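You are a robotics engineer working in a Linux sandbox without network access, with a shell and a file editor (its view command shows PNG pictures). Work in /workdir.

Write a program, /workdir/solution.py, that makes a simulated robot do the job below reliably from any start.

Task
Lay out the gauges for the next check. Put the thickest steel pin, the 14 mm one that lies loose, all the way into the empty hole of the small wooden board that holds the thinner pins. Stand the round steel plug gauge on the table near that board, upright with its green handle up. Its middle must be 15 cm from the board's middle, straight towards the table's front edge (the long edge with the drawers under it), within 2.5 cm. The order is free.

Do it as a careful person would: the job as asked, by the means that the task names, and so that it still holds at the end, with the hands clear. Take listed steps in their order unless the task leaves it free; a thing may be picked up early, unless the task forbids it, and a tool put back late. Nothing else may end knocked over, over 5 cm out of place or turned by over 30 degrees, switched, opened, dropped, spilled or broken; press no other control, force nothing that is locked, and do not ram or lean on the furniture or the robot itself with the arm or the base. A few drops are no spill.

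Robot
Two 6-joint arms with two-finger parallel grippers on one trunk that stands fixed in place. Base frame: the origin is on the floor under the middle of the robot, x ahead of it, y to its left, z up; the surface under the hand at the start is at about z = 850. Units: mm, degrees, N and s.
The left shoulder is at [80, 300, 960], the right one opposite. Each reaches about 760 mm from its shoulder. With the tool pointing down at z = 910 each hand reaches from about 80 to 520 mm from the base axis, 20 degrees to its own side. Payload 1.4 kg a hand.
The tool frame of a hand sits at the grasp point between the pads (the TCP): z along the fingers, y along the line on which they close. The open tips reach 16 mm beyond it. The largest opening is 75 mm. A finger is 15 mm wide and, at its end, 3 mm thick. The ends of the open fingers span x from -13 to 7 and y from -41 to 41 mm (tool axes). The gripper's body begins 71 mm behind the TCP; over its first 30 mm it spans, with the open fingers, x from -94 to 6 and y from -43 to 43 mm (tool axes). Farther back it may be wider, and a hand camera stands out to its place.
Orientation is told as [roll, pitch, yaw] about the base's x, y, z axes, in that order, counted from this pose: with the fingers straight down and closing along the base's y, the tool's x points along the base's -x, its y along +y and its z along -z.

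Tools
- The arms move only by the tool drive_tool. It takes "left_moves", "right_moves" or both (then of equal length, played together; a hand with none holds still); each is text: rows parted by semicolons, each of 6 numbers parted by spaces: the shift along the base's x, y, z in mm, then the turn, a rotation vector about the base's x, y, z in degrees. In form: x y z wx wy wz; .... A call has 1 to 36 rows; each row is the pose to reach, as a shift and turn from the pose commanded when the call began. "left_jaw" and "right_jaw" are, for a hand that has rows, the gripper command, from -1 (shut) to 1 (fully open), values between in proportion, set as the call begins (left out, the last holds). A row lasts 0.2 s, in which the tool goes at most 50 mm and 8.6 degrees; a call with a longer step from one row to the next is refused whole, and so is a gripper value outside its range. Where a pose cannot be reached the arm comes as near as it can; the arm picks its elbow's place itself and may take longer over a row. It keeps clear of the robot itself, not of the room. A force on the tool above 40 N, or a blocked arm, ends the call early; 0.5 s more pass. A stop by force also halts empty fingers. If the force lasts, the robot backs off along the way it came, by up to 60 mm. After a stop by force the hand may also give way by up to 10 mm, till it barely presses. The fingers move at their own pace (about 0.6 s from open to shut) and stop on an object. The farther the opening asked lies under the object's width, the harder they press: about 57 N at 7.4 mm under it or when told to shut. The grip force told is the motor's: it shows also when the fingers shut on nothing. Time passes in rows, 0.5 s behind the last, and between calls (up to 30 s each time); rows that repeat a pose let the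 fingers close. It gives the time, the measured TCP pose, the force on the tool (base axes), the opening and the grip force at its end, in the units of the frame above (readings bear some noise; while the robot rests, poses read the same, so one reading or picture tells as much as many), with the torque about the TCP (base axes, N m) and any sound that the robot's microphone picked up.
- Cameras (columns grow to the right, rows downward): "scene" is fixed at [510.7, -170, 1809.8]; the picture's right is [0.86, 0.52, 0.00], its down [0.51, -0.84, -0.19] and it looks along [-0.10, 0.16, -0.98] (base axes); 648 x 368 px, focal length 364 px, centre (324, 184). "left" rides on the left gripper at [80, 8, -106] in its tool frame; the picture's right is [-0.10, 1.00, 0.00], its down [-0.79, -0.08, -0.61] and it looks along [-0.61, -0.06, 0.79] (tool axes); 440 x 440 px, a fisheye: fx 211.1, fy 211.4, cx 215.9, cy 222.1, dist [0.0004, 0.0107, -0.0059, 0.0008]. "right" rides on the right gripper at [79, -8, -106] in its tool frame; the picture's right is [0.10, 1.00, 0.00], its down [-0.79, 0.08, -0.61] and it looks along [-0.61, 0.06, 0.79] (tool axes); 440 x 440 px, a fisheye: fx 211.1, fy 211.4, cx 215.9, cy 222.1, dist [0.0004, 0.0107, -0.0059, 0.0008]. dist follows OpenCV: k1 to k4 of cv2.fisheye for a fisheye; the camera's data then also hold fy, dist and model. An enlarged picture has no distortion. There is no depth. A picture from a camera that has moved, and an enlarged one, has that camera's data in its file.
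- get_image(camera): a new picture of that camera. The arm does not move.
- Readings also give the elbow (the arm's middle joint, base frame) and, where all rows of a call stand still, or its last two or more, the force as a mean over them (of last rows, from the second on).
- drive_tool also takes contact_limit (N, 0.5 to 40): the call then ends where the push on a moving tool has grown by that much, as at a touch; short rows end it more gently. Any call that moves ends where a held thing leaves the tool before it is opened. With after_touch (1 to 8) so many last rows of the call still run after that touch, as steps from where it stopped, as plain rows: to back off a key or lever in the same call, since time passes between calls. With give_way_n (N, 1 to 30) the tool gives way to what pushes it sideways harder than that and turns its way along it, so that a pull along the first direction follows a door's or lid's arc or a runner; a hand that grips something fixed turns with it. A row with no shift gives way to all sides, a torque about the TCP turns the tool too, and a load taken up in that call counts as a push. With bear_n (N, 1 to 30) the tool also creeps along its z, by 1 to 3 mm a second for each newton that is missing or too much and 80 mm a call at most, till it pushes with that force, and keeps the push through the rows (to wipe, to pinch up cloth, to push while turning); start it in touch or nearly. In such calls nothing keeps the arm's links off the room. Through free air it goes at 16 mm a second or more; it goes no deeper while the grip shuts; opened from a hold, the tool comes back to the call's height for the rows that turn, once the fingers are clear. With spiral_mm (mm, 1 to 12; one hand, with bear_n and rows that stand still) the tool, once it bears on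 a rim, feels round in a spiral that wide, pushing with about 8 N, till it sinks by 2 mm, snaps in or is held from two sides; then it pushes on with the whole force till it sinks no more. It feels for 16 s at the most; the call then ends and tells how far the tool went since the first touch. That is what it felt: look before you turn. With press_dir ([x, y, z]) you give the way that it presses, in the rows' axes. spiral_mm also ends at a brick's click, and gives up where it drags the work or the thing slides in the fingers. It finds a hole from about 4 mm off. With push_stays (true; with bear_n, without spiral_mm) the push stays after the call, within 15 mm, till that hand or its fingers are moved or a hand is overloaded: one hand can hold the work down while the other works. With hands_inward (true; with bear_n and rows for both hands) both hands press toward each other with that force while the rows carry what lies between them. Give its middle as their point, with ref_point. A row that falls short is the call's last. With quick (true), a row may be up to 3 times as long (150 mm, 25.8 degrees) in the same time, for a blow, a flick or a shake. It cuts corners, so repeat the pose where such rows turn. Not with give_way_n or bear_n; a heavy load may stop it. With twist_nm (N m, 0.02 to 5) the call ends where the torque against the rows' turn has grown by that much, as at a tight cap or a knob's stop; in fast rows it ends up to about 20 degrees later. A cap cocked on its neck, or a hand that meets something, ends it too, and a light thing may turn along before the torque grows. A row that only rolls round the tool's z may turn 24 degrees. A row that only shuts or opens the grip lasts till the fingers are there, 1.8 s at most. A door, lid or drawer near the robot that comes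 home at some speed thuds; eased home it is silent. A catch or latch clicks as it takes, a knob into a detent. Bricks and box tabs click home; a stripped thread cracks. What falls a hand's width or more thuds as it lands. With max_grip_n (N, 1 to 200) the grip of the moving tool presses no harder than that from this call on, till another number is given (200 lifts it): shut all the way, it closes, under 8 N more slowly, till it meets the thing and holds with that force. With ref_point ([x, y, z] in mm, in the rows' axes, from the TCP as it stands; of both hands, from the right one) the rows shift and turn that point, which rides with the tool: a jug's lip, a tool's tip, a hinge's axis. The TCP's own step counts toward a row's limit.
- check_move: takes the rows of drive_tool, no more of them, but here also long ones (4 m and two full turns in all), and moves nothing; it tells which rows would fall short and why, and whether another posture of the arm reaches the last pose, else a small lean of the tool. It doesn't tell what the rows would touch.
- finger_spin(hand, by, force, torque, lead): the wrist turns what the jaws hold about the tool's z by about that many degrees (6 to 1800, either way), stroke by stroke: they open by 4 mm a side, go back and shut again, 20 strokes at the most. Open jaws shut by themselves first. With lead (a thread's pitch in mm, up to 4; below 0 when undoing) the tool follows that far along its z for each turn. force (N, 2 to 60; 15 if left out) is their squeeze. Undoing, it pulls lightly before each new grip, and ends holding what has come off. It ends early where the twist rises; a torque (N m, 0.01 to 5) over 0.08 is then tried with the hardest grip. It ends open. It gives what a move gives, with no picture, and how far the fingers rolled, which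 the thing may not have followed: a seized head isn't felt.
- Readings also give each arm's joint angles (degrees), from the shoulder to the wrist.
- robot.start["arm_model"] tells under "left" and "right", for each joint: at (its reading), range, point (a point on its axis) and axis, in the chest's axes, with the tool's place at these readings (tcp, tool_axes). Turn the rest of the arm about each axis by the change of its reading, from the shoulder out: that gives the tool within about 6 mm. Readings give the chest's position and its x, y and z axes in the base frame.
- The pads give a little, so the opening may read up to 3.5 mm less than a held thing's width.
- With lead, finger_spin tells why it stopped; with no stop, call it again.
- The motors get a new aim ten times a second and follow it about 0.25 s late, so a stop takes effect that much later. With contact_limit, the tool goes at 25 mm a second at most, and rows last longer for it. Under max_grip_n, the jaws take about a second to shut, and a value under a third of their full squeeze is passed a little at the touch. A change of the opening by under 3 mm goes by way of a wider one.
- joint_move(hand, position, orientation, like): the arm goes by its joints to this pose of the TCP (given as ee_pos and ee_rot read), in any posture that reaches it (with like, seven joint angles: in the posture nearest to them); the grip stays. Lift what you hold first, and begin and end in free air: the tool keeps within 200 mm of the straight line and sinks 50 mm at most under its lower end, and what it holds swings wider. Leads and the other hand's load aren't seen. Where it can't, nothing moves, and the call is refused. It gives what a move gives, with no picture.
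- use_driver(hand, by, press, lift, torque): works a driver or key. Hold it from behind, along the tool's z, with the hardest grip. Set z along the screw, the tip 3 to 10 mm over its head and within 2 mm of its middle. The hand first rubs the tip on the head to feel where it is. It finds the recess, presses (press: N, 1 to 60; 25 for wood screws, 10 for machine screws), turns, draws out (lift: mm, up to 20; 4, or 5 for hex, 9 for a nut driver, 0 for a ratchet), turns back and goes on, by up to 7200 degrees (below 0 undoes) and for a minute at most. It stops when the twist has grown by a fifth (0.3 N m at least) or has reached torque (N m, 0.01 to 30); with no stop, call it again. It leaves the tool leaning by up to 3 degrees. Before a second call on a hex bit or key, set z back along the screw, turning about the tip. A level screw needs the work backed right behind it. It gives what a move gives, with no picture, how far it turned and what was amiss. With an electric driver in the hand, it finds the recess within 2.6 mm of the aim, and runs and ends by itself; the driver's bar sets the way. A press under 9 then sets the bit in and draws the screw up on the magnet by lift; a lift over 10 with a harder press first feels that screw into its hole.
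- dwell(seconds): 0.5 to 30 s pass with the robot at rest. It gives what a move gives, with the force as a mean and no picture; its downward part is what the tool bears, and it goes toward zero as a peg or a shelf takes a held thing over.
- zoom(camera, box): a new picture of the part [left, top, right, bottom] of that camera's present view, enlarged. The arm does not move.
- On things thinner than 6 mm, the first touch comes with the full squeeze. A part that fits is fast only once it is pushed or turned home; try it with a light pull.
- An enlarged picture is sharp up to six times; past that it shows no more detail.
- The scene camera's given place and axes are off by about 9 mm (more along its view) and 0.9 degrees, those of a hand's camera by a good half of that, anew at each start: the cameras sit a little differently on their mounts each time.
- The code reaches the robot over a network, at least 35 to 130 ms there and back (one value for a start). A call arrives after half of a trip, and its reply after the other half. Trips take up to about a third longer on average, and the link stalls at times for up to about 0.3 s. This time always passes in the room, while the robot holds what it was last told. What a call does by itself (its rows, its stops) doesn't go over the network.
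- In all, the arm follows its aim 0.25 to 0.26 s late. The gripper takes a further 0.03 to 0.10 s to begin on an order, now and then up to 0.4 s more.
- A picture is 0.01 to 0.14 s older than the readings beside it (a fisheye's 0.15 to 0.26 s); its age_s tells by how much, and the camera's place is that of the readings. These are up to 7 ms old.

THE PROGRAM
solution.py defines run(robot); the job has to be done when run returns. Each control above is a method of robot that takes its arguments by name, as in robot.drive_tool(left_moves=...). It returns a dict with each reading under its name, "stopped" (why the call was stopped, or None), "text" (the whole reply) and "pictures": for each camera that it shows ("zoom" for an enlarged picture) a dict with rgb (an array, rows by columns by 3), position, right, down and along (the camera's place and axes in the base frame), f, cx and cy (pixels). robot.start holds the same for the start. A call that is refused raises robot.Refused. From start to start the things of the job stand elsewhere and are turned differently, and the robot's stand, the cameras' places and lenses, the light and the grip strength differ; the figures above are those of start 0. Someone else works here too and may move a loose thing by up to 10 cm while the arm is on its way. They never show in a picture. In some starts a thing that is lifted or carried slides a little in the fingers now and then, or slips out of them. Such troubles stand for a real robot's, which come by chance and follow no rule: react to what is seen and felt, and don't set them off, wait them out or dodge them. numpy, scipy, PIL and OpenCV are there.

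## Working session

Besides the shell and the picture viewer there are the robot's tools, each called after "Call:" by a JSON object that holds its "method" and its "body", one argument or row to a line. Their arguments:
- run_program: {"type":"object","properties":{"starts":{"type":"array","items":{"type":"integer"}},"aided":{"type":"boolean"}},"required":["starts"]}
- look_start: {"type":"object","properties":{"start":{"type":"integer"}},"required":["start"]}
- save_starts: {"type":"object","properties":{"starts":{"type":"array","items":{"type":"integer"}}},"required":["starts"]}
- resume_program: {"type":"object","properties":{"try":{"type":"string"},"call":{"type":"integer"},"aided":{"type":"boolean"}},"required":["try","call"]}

Start 0 reads:
time: 0.0
left_ee_pos: [393.4, 299.7, 891.1]
left_ee_rot: [0.3, 0.8, -0.5]
left_ft_force: [0.2, -0.1, -0.7]
left_ft_torque: [-0.04, -0.01, -0.04]
left_finger_gap: 74.9
left_grip_force: 0.1
left_joint angles: [0.2, 26.4, 0.0, 92.5, 61.9, 90.3, -0.3]
left_elbow: [197.2, 299.1, 1197.0]
right_ee_pos: [396.5, -300.3, 884.3]
right_ee_rot: [-0.3, 0.1, 0.5]
right_ft_force: [-1.4, 0.0, -0.5]
right_ft_torque: [0.01, 0.0, 0.02]
right_finger_gap: 74.9
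right_grip_force: 0.0
right_joint angles: [0.2, 26.8, 0.0, 93.3, 60.0, 90.3, -0.4]
right_elbow: [199.0, -299.9, 1196.0]
chest position: [0.1, 0.1, 960.0]
chest axes: [[1.0, 0.0, 0.0], [0.0, 1.0, 0.0], [0.0, 0.0, 1.0]]
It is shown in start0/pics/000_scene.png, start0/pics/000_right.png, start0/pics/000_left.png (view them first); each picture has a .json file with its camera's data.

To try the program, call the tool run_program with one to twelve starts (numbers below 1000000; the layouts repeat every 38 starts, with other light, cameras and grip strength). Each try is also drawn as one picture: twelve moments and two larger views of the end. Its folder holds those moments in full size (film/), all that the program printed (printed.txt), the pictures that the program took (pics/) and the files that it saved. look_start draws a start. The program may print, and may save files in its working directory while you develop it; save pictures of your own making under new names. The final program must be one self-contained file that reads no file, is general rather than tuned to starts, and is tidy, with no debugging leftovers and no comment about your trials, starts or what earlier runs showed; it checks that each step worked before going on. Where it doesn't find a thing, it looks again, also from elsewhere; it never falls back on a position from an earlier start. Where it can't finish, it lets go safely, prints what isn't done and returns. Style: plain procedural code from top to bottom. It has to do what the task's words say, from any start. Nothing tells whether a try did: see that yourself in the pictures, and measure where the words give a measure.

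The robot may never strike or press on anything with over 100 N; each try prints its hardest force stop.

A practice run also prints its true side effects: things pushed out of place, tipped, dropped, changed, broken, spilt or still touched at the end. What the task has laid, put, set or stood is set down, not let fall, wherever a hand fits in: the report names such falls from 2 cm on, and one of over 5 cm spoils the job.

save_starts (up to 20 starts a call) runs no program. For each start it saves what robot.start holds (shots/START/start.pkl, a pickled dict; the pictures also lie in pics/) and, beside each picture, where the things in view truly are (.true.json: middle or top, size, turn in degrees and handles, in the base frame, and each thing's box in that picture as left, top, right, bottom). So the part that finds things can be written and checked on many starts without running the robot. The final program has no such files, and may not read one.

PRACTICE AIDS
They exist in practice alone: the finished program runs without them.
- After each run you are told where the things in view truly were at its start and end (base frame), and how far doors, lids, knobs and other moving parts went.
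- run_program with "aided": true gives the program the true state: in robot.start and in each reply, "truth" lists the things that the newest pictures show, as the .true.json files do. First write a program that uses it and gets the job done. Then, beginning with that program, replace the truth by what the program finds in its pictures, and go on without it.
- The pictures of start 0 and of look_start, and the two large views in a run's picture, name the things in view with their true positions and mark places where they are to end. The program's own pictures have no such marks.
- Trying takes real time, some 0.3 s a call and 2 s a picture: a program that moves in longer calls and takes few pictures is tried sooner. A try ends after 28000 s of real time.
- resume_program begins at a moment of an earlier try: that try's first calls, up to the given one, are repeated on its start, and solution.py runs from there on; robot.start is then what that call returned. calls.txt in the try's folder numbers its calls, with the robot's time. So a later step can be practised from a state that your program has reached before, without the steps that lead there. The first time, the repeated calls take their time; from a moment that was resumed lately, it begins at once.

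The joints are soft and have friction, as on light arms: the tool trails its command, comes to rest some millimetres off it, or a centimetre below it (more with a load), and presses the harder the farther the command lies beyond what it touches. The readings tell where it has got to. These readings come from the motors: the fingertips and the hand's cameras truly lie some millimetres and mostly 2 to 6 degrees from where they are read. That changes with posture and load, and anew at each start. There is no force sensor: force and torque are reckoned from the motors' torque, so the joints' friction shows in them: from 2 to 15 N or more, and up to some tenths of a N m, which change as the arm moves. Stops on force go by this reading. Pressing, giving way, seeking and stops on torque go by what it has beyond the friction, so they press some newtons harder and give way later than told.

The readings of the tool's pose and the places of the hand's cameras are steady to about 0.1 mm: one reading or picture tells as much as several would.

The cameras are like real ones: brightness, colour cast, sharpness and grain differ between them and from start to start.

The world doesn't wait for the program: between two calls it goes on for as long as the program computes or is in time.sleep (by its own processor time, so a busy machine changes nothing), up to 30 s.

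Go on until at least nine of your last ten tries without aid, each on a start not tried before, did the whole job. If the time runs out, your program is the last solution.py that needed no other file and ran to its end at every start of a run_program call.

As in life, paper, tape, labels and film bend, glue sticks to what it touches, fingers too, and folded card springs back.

```bash
cd /workdir; ls -laR . | head -50; for f in start0/pics/*.json; do echo $f; cat $f; echo; done; nproc; free -g; python3 -c "import cv2, scipy, numpy, sys; print(cv2.__version__, scipy.__version__, numpy.__version__, sys.version)"
```

```text
.:
total 16
drwxr-xr-x  4 agent agent 4096 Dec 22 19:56 .
drwxr-xr-x 22 root  root  4096 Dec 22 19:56 ..
drwxr-xr-x  2 agent agent 4096 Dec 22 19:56 pics
drwxr-xr-x  3 agent agent 4096 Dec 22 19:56 start0

./pics:
total 8
drwxr-xr-x 2 agent agent 4096 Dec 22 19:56 .
drwxr-xr-x 4 agent agent 4096 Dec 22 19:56 ..

./start0:
total 12
drwxr-xr-x 3 agent agent 4096 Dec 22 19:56 .
drwxr-xr-x 4 agent agent 4096 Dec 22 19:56 ..
drwxr-xr-x 2 agent agent 4096 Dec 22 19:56 pics

./start0/pics:
total 892
drwxr-xr-x 2 agent agent   4096 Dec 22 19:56 .
drwxr-xr-x 3 agent agent   4096 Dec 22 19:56 ..
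-rw-r--r-- 1 agent agent    272 Jan  1  1970 000_left.json
-rw-r--r-- 1 agent agent 236153 Jan  1  1970 000_left.png
-rw-r--r-- 1 agent agent    271 Jan  1  1970 000_right.json
-rw-r--r-- 1 agent agent 269476 Jan  1  1970 000_right.png
-rw-r--r-- 1 agent agent    195 Jan  1  1970 000_scene.json
-rw-r--r-- 1 agent agent 383809 Jan  1  1970 000_scene.png
start0/pics/000_left.json
{"position": [315.2, 308.1, 999.0], "right": [0.1069, 0.9943, 0.0047], "down": [0.7947, -0.0883, 0.6005], "along": [0.5975, -0.0605, -0.7996], "f": 211.1, "cx": 215.9, "cy": 222.1, "fy": 211.4, "dist": [0.0004, 0.0107, -0.0059, 0.0008], "model": "fisheye", "age_s": 0.209}
start0/pics/000_right.json
{"position": [316.9, -308.3, 991.9], "right": [-0.1058, 0.9944, -0.0044], "down": [0.788, 0.0865, 0.6095], "along": [0.6065, 0.061, -0.7928], "f": 211.1, "cx": 215.9, "cy": 222.1, "fy": 211.4, "dist": [0.0004, 0.0107, -0.0059, 0.0008], "model": "fisheye", "age_s": 0.219}
start0/pics/000_scene.json
{"position": [510.7, -170.0, 1809.8], "right": [0.8553, 0.5182, 0.0], "down": [0.5091, -0.8404, -0.1859], "along": [-0.0963, 0.159, -0.9826], "f": 363.8, "cx": 324.0, "cy": 184.0, "age_s": 0.097}
2
               total        used        free      shared  buff/cache   available
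Mem:               3           0           3           0           0           3
Swap:              0           0           0
4.12.0 1.16.1 2.3.5 3.13.15 (main, Aug  5 2026, 12:25:43) [GCC 15.3.0]
```

View /workdir/start0/pics/000_scene.png

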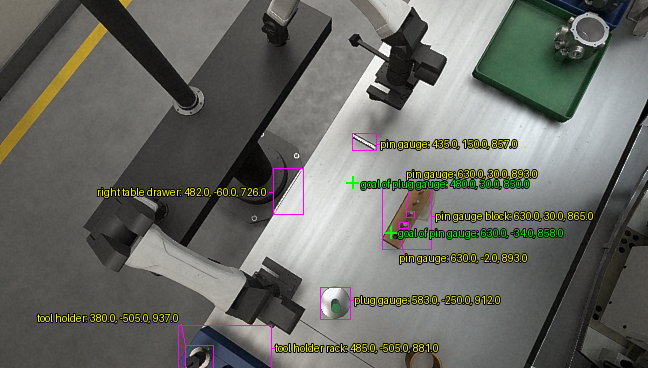

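View /workdir/start0/pics/000_right.png

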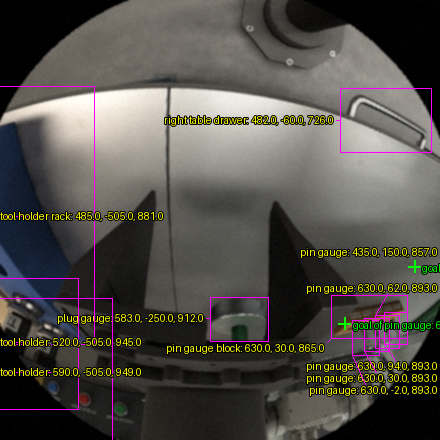

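View /workdir/start0/pics/000_left.png

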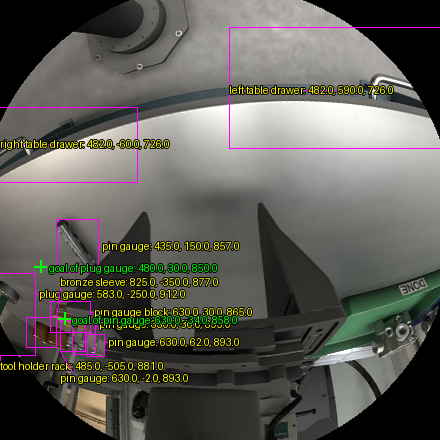

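Call:
{"method": "save_starts", "body": {
  "starts": [0,1,2,3,4,5,6,7,8,9,10,11,12,13,14,15,16,17,18,19]
}}

```text
shots/0: start.pkl, pics/000_scene.true.json, pics/000_right.true.json, pics/000_left.true.json
shots/1: start.pkl, pics/000_scene.true.json, pics/000_right.true.json, pics/000_left.true.json
shots/2: start.pkl, pics/000_scene.true.json, pics/000_right.true.json, pics/000_left.true.json
shots/3: start.pkl, pics/000_scene.true.json, pics/000_right.true.json, pics/000_left.true.json
shots/4: start.pkl, pics/000_scene.true.json, pics/000_right.true.json, pics/000_left.true.json
shots/5: start.pkl, pics/000_scene.true.json, pics/000_right.true.json, pics/000_left.true.json
shots/6: start.pkl, pics/000_scene.true.json, pics/000_right.true.json, pics/000_left.true.json
shots/7: start.pkl, pics/000_scene.true.json, pics/000_right.true.json, pics/000_left.true.json
shots/8: start.pkl, pics/000_scene.true.json, pics/000_right.true.json, pics/000_left.true.json
shots/9: start.pkl, pics/000_scene.true.json, pics/000_right.true.json, pics/000_left.true.json
shots/10: start.pkl, pics/000_scene.true.json, pics/000_right.true.json, pics/000_left.true.json
shots/11: start.pkl, pics/000_scene.true.json, pics/000_right.true.json, pics/000_left.true.json
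shots/12: start.pkl, pics/000_scene.true.json, pics/000_right.true.json, pics/000_left.true.json
shots/13: start.pkl, pics/000_scene.true.json, pics/000_right.true.json, pics/000_left.true.json
shots/14: start.pkl, pics/000_scene.true.json, pics/000_right.true.json, pics/000_left.true.json
shots/15: start.pkl, pics/000_scene.true.json, pics/000_right.true.json, pics/000_left.true.json
shots/16: start.pkl, pics/000_scene.true.json, pics/000_right.true.json, pics/000_left.true.json
shots/17: start.pkl, pics/000_scene.true.json, pics/000_right.true.json, pics/000_left.true.json
shots/18: start.pkl, pics/000_scene.true.json, pics/000_right.true.json, pics/000_left.true.json
shots/19: start.pkl, pics/000_scene.true.json, pics/000_right.true.json, pics/000_left.true.json
```

```bash
cd /workdir; ls -R shots/0; cat shots/0/pics/000_scene.true.json; echo; python3 -c "
import pickle
d=pickle.load(open('shots/0/start.pkl','rb'))
for k,v in d.items():
    if k=='pictures':
        for c,p in v.items():
            print(c,{a:(b if a!='rgb' else b.shape) for a,b in p.items()})
    else: print(k,':',v)
"
```

```text
shots/0:
pics
start.pkl

shots/0/pics:
000_left.json
000_left.png
000_left.true.json
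000_right.json
000_right.png
000_right.true.json
000_scene.json
000_scene.png
000_scene.true.json
{"time_s": 0.0, "things": [{"name": "pin gauge", "centre": [435.0, 150.0, 857.0], "size": [14.0, 14.0, 70.0], "yaw": -90.0, "tilt": 90, "foot_top_z": [850.0, 864.0], "box": [352, 133, 376, 150]}, {"name": "14 mm hole", "top": [630.0, -34.0, 858.0], "size": [14.0, 14.0], "yaw": -90.0}, {"name": "plug gauge", "centre": [583.0, -250.0, 912.0], "size": [74.0, 74.0, 125.0], "yaw": 21.0, "tilt": 0, "foot_top_z": [850.0, 975.0], "box": [320, 287, 350, 319]}, {"name": "loading table", "top": [690.0, 271.0, 850.0], "size": [1204.0, 716.0], "yaw": -90.0}, {"name": "tool holder", "centre": [380.0, -505.0, 937.0], "size": [46.0, 46.0, 149.0], "yaw": -90.0, "tilt": 0, "foot_top_z": [863.0, 1012.0], "box": [185, 345, 213, 368]}, {"name": "tool holder rack", "centre": [485.0, -505.0, 881.0], "size": [290.0, 85.0, 62.0], "yaw": 0.0, "tilt": 0, "foot_top_z": [850.0, 912.0], "box": [178, 325, 271, 368]}, {"name": "tool holder", "centre": [520.0, -505.0, 945.0], "size": [46.0, 46.0, 165.0], "yaw": -90.0, "tilt": 0, "foot_top_z": [863.0, 1028.0]}, {"name": "tool holder", "centre": [590.0, -505.0, 949.0], "size": [46.0, 46.0, 173.0], "yaw": -90.0, "tilt": 0, "foot_top_z": [863.0, 1036.0]}, {"name": "right table drawer", "centre": [482.0, -60.0, 726.0], "handles": [[308.0, -60.0, 745.0]], "moves": "slides", "axis": [-1.0, 0.0, 0.0], "now": 0.0, "shut_open": [0.0, 320.0], "box": [273, 168, 303, 214]}, {"name": "pin gauge", "centre": [630.0, 94.0, 893.0], "size": [6.0, 6.0, 70.0], "yaw": -90.0, "tilt": 0, "foot_top_z": [858.0, 928.0]}, {"name": "pin gauge", "centre": [630.0, 62.0, 893.0], "size": [8.0, 8.0, 70.0], "yaw": -90.0, "tilt": 0, "foot_top_z": [858.0, 928.0]}, {"name": "left table drawer",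 "centre": [482.0, 590.0, 726.0], "handles": [[308.0, 590.0, 745.0]], "moves": "slides", "axis": [-1.0, 0.0, 0.0], "now": 0.0, "shut_open": [0.0, 320.0]}, {"name": "pin gauge", "centre": [630.0, 30.0, 893.0], "size": [10.0, 10.0, 70.0], "yaw": -90.0, "tilt": 0, "foot_top_z": [858.0, 928.0], "box": [406, 211, 414, 217]}, {"name": "pin gauge block", "centre": [630.0, 30.0, 865.0], "size": [170.0, 50.0, 30.0], "yaw": -90.0, "tilt": 0, "foot_top_z": [850.0, 880.0], "box": [382, 183, 431, 249]}, {"name": "pin gauge", "centre": [630.0, -2.0, 893.0], "size": [12.0, 12.0, 70.0], "yaw": -90.0, "tilt": 0, "foot_top_z": [858.0, 928.0], "box": [399, 222, 408, 228]}, {"name": "bronze sleeve", "centre": [825.0, -350.0, 877.0], "size": [74.0, 74.0, 54.0], "yaw": -70.0, "tilt": 0, "foot_top_z": [850.0, 904.0]}]}
stopped : None
text : time: 0.0
left_ee_pos: [393.4, 299.7, 891.1]
left_ee_rot: [0.3, 0.8, -0.5]
left_ft_force: [0.2, -0.1, -0.7]
left_ft_torque: [-0.04, -0.01, -0.04]
left_finger_gap: 74.9
left_grip_force: 0.1
left_joint angles: [0.2, 26.4, 0.0, 92.5, 61.9, 90.3, -0.3]
left_elbow: [197.2, 299.1, 1197.0]
right_ee_pos: [396.5, -300.3, 884.3]
right_ee_rot: [-0.3, 0.1, 0.5]
right_ft_force: [-1.4, 0.0, -0.5]
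right_ft_torque: [0.01, 0.0, 0.02]
right_finger_gap: 74.9
right_grip_force: 0.0
right_joint angles: [0.2, 26.8, 0.0, 93.3, 60.0, 90.3, -0.4]
right_elbow: [199.0, -299.9, 1196.0]
chest position: [0.1, 0.1, 960.0]
chest axes: [[1.0, 0.0, 0.0], [0.0, 1.0, 0.0], [0.0, 0.0, 1.0]]
time : 0.0
left_ee_pos : [393.4, 299.7, 891.1]
left_ee_rot : [0.3, 0.8, -0.5]
left_ft_force : [0.2, -0.1, -0.7]
left_ft_torque : [-0.04, -0.01, -0.04]
left_finger_gap : 74.9
left_grip_force : 0.1
left_joint angles : [0.2, 26.4, 0.0, 92.5, 61.9, 90.3, -0.3]
left_elbow : [197.2, 299.1, 1197.0]
right_ee_pos : [396.5, -300.3, 884.3]
right_ee_rot : [-0.3, 0.1, 0.5]
right_ft_force : [-1.4, 0.0, -0.5]
right_ft_torque : [0.01, 0.0, 0.02]
right_finger_gap : 74.9
right_grip_force : 0.0
right_joint angles : [0.2, 26.8, 0.0, 93.3, 60.0, 90.3, -0.4]
right_elbow : [199.0, -299.9, 1196.0]
chest position : [0.1, 0.1, 960.0]
chest axes : [[1.0, 0.0, 0.0], [0.0, 1.0, 0.0], [0.0, 0.0, 1.0]]
scene {'position': array([ 510.7, -170. , 1809.8]), 'right': array([0.8553, 0.5182, 0.    ]), 'down': array([ 0.5091, -0.8404, -0.1859]), 'along': array([-0.0963,  0.159 , -0.9826]), 'f': 363.8, 'cx': 324.0, 'cy': 184.0, 'age_s': 0.097, 'rgb': (368, 648, 3)}
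right {'position': array([ 316.9, -308.3,  991.9]), 'right': array([-0.1058,  0.9944, -0.0044]), 'down': array([0.788 , 0.0865, 0.6095]), 'along': array([ 0.6065,  0.061 , -0.7928]), 'f': 211.1, 'cx': 215.9, 'cy': 222.1, 'fy': 211.4, 'dist': array([ 0.0004,  0.0107, -0.0059,  0.0008]), 'model': 'fisheye', 'age_s': 0.219, 'rgb': (440, 440, 3)}
left {'position': array([315.2, 308.1, 999. ]), 'right': array([0.1069, 0.9943, 0.0047]), 'down': array([ 0.7947, -0.0883,  0.6005]), 'along': array([ 0.5975, -0.0605, -0.7996]), 'f': 211.1, 'cx': 215.9, 'cy': 222.1, 'fy': 211.4, 'dist': array([ 0.0004,  0.0107, -0.0059,  0.0008]), 'model': 'fisheye', 'age_s': 0.209, 'rgb': (440, 440, 3)}
arm_model : {'left': {'at': [0.24, 26.38, 0.0, 92.52, 61.86, 90.32, -0.29], 'range': [[-148.0, 173.0], [-88.0, 118.0], [0.0, 0.0], [2.0, 175.0], [-88.0, 88.0], [2.0, 178.0], [-118.0, 118.0]], 'point': [[60.0, 300.0, -40.9], [80.0, 299.9, 0.0], [80.0, 299.9, 0.0], [197.3, 299.4, 236.5], [440.8, 298.4, 170.6], [479.3, 298.2, 96.1], [439.3, 298.6, 61.3]], 'axis': [[0.0, 0.0, -1.0], [0.0043, 1.0, 0.0], [0.0, 0.0, 0.0], [0.0043, 1.0, 0.0], [0.0043, 1.0, 0.0], [0.9999, -0.0043, -0.0134], [0.0133, -0.0056, 0.9999]], 'slides': [False, False, False, False, False, False, False], 'tcp': [393.6, 299.7, -69.1], 'tool_axes': [[-0.9999, 0.0093, 0.0134], [0.0094, 0.9999, 0.0055], [-0.0133, 0.0056, -0.9999]]}, 'right': {'at': [0.15, 26.82, 0.0, 93.32, 60.0, 90.33, -0.35], 'range': [[-148.0, 173.0], [-88.0, 118.0], [0.0, 0.0], [2.0, 175.0], [-88.0, 88.0], [2.0, 178.0], [-118.0, 118.0]], 'point': [[60.0, -300.0, -40.9], [80.0, -299.9, 0.0], [80.0, -299.9, 0.0], [199.1, -299.6, 235.6], [441.1, -299.0, 164.5], [480.4, -298.9, 90.4], [440.9, -299.2, 55.2]], 'axis': [[0.0, 0.0, 1.0], [-0.0027, 1.0, 0.0], [0.0, 0.0, 0.0],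 [-0.0027, 1.0, 0.0], [-0.0027, 1.0, 0.0], [-1.0, -0.0027, 0.0024], [-0.0024, -0.0057, -1.0]], 'slides': [False, False, False, False, False, False, False], 'tcp': [396.6, -300.3, -75.7], 'tool_axes': [[-1.0, -0.0088, 0.0024], [-0.0088, 0.9999, -0.0057], [-0.0024, -0.0057, -1.0]]}}
```

Call:
{"method": "save_starts", "body": {
  "starts": [20,21,22,23,24,25,26,27,28,29,30,31,32,33,34,35,36,37]
}}

```text
shots/20: start.pkl, pics/000_scene.true.json, pics/000_right.true.json, pics/000_left.true.json
shots/21: start.pkl, pics/000_scene.true.json, pics/000_right.true.json, pics/000_left.true.json
shots/22: start.pkl, pics/000_scene.true.json, pics/000_right.true.json, pics/000_left.true.json
shots/23: start.pkl, pics/000_scene.true.json, pics/000_right.true.json, pics/000_left.true.json
shots/24: start.pkl, pics/000_scene.true.json, pics/000_right.true.json, pics/000_left.true.json
shots/25: start.pkl, pics/000_scene.true.json, pics/000_right.true.json, pics/000_left.true.json
shots/26: start.pkl, pics/000_scene.true.json, pics/000_right.true.json, pics/000_left.true.json
shots/27: start.pkl, pics/000_scene.true.json, pics/000_right.true.json, pics/000_left.true.json
shots/28: start.pkl, pics/000_scene.true.json, pics/000_right.true.json, pics/000_left.true.json
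shots/29: start.pkl, pics/000_scene.true.json, pics/000_right.true.json, pics/000_left.true.json
shots/30: start.pkl, pics/000_scene.true.json, pics/000_right.true.json, pics/000_left.true.json
shots/31: start.pkl, pics/000_scene.true.json, pics/000_right.true.json, pics/000_left.true.json
shots/32: start.pkl, pics/000_scene.true.json, pics/000_right.true.json, pics/000_left.true.json
shots/33: start.pkl, pics/000_scene.true.json, pics/000_right.true.json, pics/000_left.true.json
shots/34: start.pkl, pics/000_scene.true.json, pics/000_right.true.json, pics/000_left.true.json
shots/35: start.pkl, pics/000_scene.true.json, pics/000_right.true.json, pics/000_left.true.json
shots/36: start.pkl, pics/000_scene.true.json, pics/000_right.true.json, pics/000_left.true.json
shots/37: start.pkl, pics/000_scene.true.json, pics/000_right.true.json, pics/000_left.true.json
```

```bash
cd /workdir; cat > summ.py <<'E'
import json,pickle,numpy as np
for s in range(38):
    T={}
    for c in ['scene','left','right']:
        for t in json.load(open(f'shots/{s}/pics/000_{c}.true.json'))['things']:
            k=t['name']+str(t.get('size',''))
            T.setdefault(k,t)
    d=pickle.load(open(f'shots/{s}/start.pkl','rb'))
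    def g(p):
        for k in T:
            if k.startswith(p): return T[k]
        return {}
    f=lambda t:(str([int(x) for x in t.get('centre',t.get('top',[]))])+' y%s'%t.get('yaw'))
    print(s,'pin',f(g('pin gauge[14')),'blk',f(g('pin gauge block')),'hole',f(g('14 mm')),'plug',f(g('plug')),g('plug').get('size'),g('plug').get('tilt'),'tab',f(g('loading')),'cam',d['pictures']['scene']['position'],d['pictures']['scene']['f'])
E
python3 summ.py
python3 - <<'E'
from PIL import Image
for n,rng in enumerate([range(0,12),range(12,24),range(24,38)]):
    rng=list(rng)
    W=Image.new('RGB',(648*3,368*((len(rng)+2)//3)))
    for i,s in enumerate(rng):
        W.paste(Image.open(f'/workdir/shots/{s}/pics/000_scene.png'),((i%3)*648,(i//3)*368))
    W.save(f'/workdir/pics/sheet{n}.png')
E
```

```text
0 pin [435, 150, 857] y-90.0 blk [630, 30, 865] y-90.0 hole [630, -34, 858] y-90.0 plug [583, -250, 912] y21.0 [74.0, 74.0, 125.0] 0 tab [690, 271, 850] y-90.0 cam [ 510.7 -170.  1809.8] 363.8
1 pin [435, 100, 857] y-90.0 blk [630, -20, 865] y-90.0 hole [630, -84, 858] y-90.0 plug [457, -200, 912] y173.0 [74.0, 74.0, 125.0] 0 tab [690, 221, 850] y-90.0 cam [ 201.7  205.3 1734.3] 412.1
2 pin [435, 150, 857] y-90.0 blk [630, 30, 865] y-90.0 hole [630, -34, 858] y-90.0 plug [590, -208, 912] y-28.0 [74.0, 74.0, 125.0] 0 tab [690, 271, 850] y-90.0 cam [ 314.5  -40.9 1801. ] 489.9
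3 pin [435, 200, 857] y-90.0 blk [630, 80, 865] y-90.0 hole [630, 16, 858] y-90.0 plug [540, -11, 912] y6.0 [74.0, 74.0, 125.0] 0 tab [690, 321, 850] y-90.0 cam [ 282.3 -153.5 1767. ] 400.8
4 pin [435, 150, 857] y-90.0 blk [630, 30, 865] y-90.0 hole [630, -34, 858] y-90.0 plug [570, -233, 912] y15.0 [74.0, 74.0, 125.0] 0 tab [690, 271, 850] y-90.0 cam [ 163.5   74.2 1768.8] 403.5
5 pin [385, 150, 857] y-90.0 blk [580, 30, 865] y-90.0 hole [580, -34, 858] y-90.0 plug [532, -186, 912] y135.0 [74.0, 74.0, 125.0] 0 tab [640, 271, 850] y-90.0 cam [  55.5    6.9 1730.3] 447.9
6 pin [485, 150, 857] y-90.0 blk [680, 30, 865] y-90.0 hole [680, -34, 858] y-90.0 plug [526, -71, 912] y-43.0 [74.0, 74.0, 125.0] 0 tab [740, 271, 850] y-90.0 cam [ 229.5   67.2 1759. ] 406.7
7 pin [435, 200, 857] y-90.0 blk [630, 80, 865] y-90.0 hole [630, 16, 858] y-90.0 plug [476, -186, 912] y-153.0 [74.0, 74.0, 125.0] 0 tab [690, 321, 850] y-90.0 cam [ 283.5  164.5 1762.2] 392.3
8 pin [435, 150, 857] y-90.0 blk [630, 30, 865] y-90.0 hole [630, -34, 858] y-90.0 plug [483, -191, 912] y-81.0 [74.0, 74.0, 125.0] 0 tab [690, 271, 850] y-90.0 cam [ 351.   173.4 1771.5] 397.9
9 pin [435, 200, 857] y-90.0 blk [630, 80, 865] y-90.0 hole [630, 16, 858] y-90.0 plug [451, -105, 912] y84.0 [74.0, 74.0, 125.0] 0 tab [690, 321, 850] y-90.0 cam [ 340.9  -50.4 1787. ] 505.5
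10 pin [435, 150, 857] y-90.0 blk [630, 30, 865] y-90.0 hole [630, -34, 858] y-90.0 plug [508, -96, 912] y-34.0 [74.0, 74.0, 125.0] 0 tab [690, 271, 850] y-90.0 cam [ 315.9 -105.9 1777.2] 435.3
11 pin [385, 100, 857] y-90.0 blk [580, -20, 865] y-90.0 hole [580, -84, 858] y-90.0 plug [447, -268, 912] y-97.0 [74.0, 74.0, 125.0] 0 tab [640, 221, 850] y-90.0 cam [ 196.   140.2 1764.4] 383.4
12 pin [435, 100, 857] y-90.0 blk [630, -20, 865] y-90.0 hole [630, -84, 858] y-90.0 plug [491, -216, 912] y116.0 [74.0, 74.0, 125.0] 0 tab [690, 221, 850] y-90.0 cam [ 149.   136.1 1732.9] 405.7
13 pin [385, 150, 857] y-90.0 blk [580, 30, 865] y-90.0 hole [580, -34, 858] y-90.0 plug [549, -143, 912] y-132.0 [74.0, 74.0, 125.0] 0 tab [640, 271, 850] y-90.0 cam [ 179.   -74.6 1764.6] 505.5
14 pin [485, 200, 857] y-90.0 blk [680, 80, 865] y-90.0 hole [680, 16, 858] y-90.0 plug [658, -86, 912] y-53.0 [74.0, 74.0, 125.0] 0 tab [740, 321, 850] y-90.0 cam [ 230.8   40.3 2124.9] 505.5
15 pin [435, 150, 857] y-90.0 blk [630, 30, 865] y-90.0 hole [630, -34, 858] y-90.0 plug [553, -247, 912] y-66.0 [74.0, 74.0, 125.0] 0 tab [690, 271, 850] y-90.0 cam [ 148.4  155.6 1753.6] 381.2
16 pin [435, 150, 857] y-90.0 blk [630, 30, 865] y-90.0 hole [630, -34, 858] y-90.0 plug [493, -165, 912] y50.0 [74.0, 74.0, 125.0] 0 tab [690, 271, 850] y-90.0 cam [ 229.    94.5 1766.3] 399.9
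17 pin [485, 100, 857] y-90.0 blk [680, -20, 865] y-90.0 hole [680, -84, 858] y-90.0 plug [532, -126, 912] y-105.0 [74.0, 74.0, 125.0] 0 tab [740, 221, 850] y-90.0 cam [ 365.1   63.6 1789.4] 453.2
18 pin [435, 150, 857] y-90.0 blk [630, 30, 865] y-90.0 hole [630, -34, 858] y-90.0 plug [537, -194, 912] y-156.0 [74.0, 74.0, 125.0] 0 tab [690, 271, 850] y-90.0 cam [ 341.4  -43.8 1790.9] 503.7
19 pin [385, 150, 857] y-90.0 blk [580, 30, 865] y-90.0 hole [580, -34, 858] y-90.0 plug [486, -129, 912] y136.0 [74.0, 74.0, 125.0] 0 tab [640, 271, 850] y-90.0 cam [  83.3  -38.7 1740.3] 471.2
20 pin [385, 100, 857] y-90.0 blk [580, -20, 865] y-90.0 hole [580, -84, 858] y-90.0 plug [404, -199, 912] y47.0 [74.0, 74.0, 125.0] 0 tab [640, 221, 850] y-90.0 cam [ 211.7  -54.3 1779.5] 436.1
21 pin [435, 200, 857] y-90.0 blk [630, 80, 865] y-90.0 hole [630, 16, 858] y-90.0 plug [557, -155, 912] y-12.0 [74.0, 74.0, 125.0] 0 tab [690, 321, 850] y-90.0 cam [ 189.4   -3.6 1758.8] 437.6
22 pin [485, 200, 857] y-90.0 blk [680, 80, 865] y-90.0 hole [680, 16, 858] y-90.0 plug [615, -164, 912] y-48.0 [74.0, 74.0, 125.0] 0 tab [740, 321, 850] y-90.0 cam [ 338.7  137.2 1776.2] 370.8
23 pin [485, 150, 857] y-90.0 blk [680, 30, 865] y-90.0 hole [680, -34, 858] y-90.0 plug [518, -44, 912] y-179.0 [74.0, 74.0, 125.0] 0 tab [740, 271, 850] y-90.0 cam [ 229.4  162.  1742. ] 430.9
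24 pin [385, 150, 857] y-90.0 blk [580, 30, 865] y-90.0 hole [580, -34, 858] y-90.0 plug [426, -99, 912] y110.0 [74.0, 74.0, 125.0] 0 tab [640, 271, 850] y-90.0 cam [  73.7  -83.1 1734.2] 496.1
25 pin [385, 200, 857] y-90.0 blk [580, 80, 865] y-90.0 hole [580, 16, 858] y-90.0 plug [563, -177, 912] y108.0 [74.0, 74.0, 125.0] 0 tab [640, 321, 850] y-90.0 cam [  72.2   32.8 1730.6] 424.3
26 pin [385, 150, 857] y-90.0 blk [580, 30, 865] y-90.0 hole [580, -34, 858] y-90.0 plug [441, -35, 912] y111.0 [74.0, 74.0, 125.0] 0 tab [640, 271, 850] y-90.0 cam [ 100.6  -96.5 1741. ] 505.5
27 pin [435, 150, 857] y-90.0 blk [630, 30, 865] y-90.0 hole [630, -34, 858] y-90.0 plug [575, -150, 912] y-56.0 [74.0, 74.0, 125.0] 0 tab [690, 271, 850] y-90.0 cam [ 261.5   40.4 1778.5] 399.2
28 pin [435, 150, 857] y-90.0 blk [630, 30, 865] y-90.0 hole [630, -34, 858] y-90.0 plug [495, -72, 912] y-115.0 [74.0, 74.0, 125.0] 0 tab [690, 271, 850] y-90.0 cam [ 209.6  172.1 1746.3] 423.9
29 pin [385, 150, 857] y-90.0 blk [580, 30, 865] y-90.0 hole [580, -34, 858] y-90.0 plug [448, -271, 912] y122.0 [74.0, 74.0, 125.0] 0 tab [640, 271, 850] y-90.0 cam [ 321.8 -125.6 1794.1] 390.9
30 pin [385, 100, 857] y-90.0 blk [580, -20, 865] y-90.0 hole [580, -84, 858] y-90.0 plug [425, -263, 912] y177.0 [74.0, 74.0, 125.0] 0 tab [640, 221, 850] y-90.0 cam [ 224.5  270.7 1735.5] 432.4
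31 pin [435, 150, 857] y-90.0 blk [630, 30, 865] y-90.0 hole [630, -34, 858] y-90.0 plug [534, -170, 912] y173.0 [74.0, 74.0, 125.0] 0 tab [690, 271, 850] y-90.0 cam [ 329.8  124.9 1779.5] 413.7
32 pin [485, 150, 857] y-90.0 blk [680, 30, 865] y-90.0 hole [680, -34, 858] y-90.0 plug [526, -257, 912] y-73.0 [74.0, 74.0, 125.0] 0 tab [740, 271, 850] y-90.0 cam [ 286.3   29.6 1780.4] 383.7
33 pin [485, 200, 857] y-90.0 blk [680, 80, 865] y-90.0 hole [680, 16, 858] y-90.0 plug [595, -134, 912] y170.0 [74.0, 74.0, 125.0] 0 tab [740, 321, 850] y-90.0 cam [ 311.5 -180.6 1761.7] 425.9
34 pin [485, 100, 857] y-90.0 blk [680, -20, 865] y-90.0 hole [680, -84, 858] y-90.0 plug [577, -95, 912] y55.0 [74.0, 74.0, 125.0] 0 tab [740, 221, 850] y-90.0 cam [ 280.4  -62.7 1774.3] 505.5
35 pin [435, 150, 857] y-90.0 blk [630, 30, 865] y-90.0 hole [630, -34, 858] y-90.0 plug [553, -165, 912] y-180.0 [74.0, 74.0, 125.0] 0 tab [690, 271, 850] y-90.0 cam [ 292.7  -88.2 1776.6] 505.5
36 pin [385, 150, 857] y-90.0 blk [580, 30, 865] y-90.0 hole [580, -34, 858] y-90.0 plug [555, -125, 912] y125.0 [74.0, 74.0, 125.0] 0 tab [640, 271, 850] y-90.0 cam [ 228.1  164.9 1760.1] 383.8
37 pin [435, 100, 857] y-90.0 blk [630, -20, 865] y-90.0 hole [630, -84, 858] y-90.0 plug [527, -237, 912] y-113.0 [74.0, 74.0, 125.0] 0 tab [690, 221, 850] y-90.0 cam [ 130.    25.  2107.7] 505.5
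```

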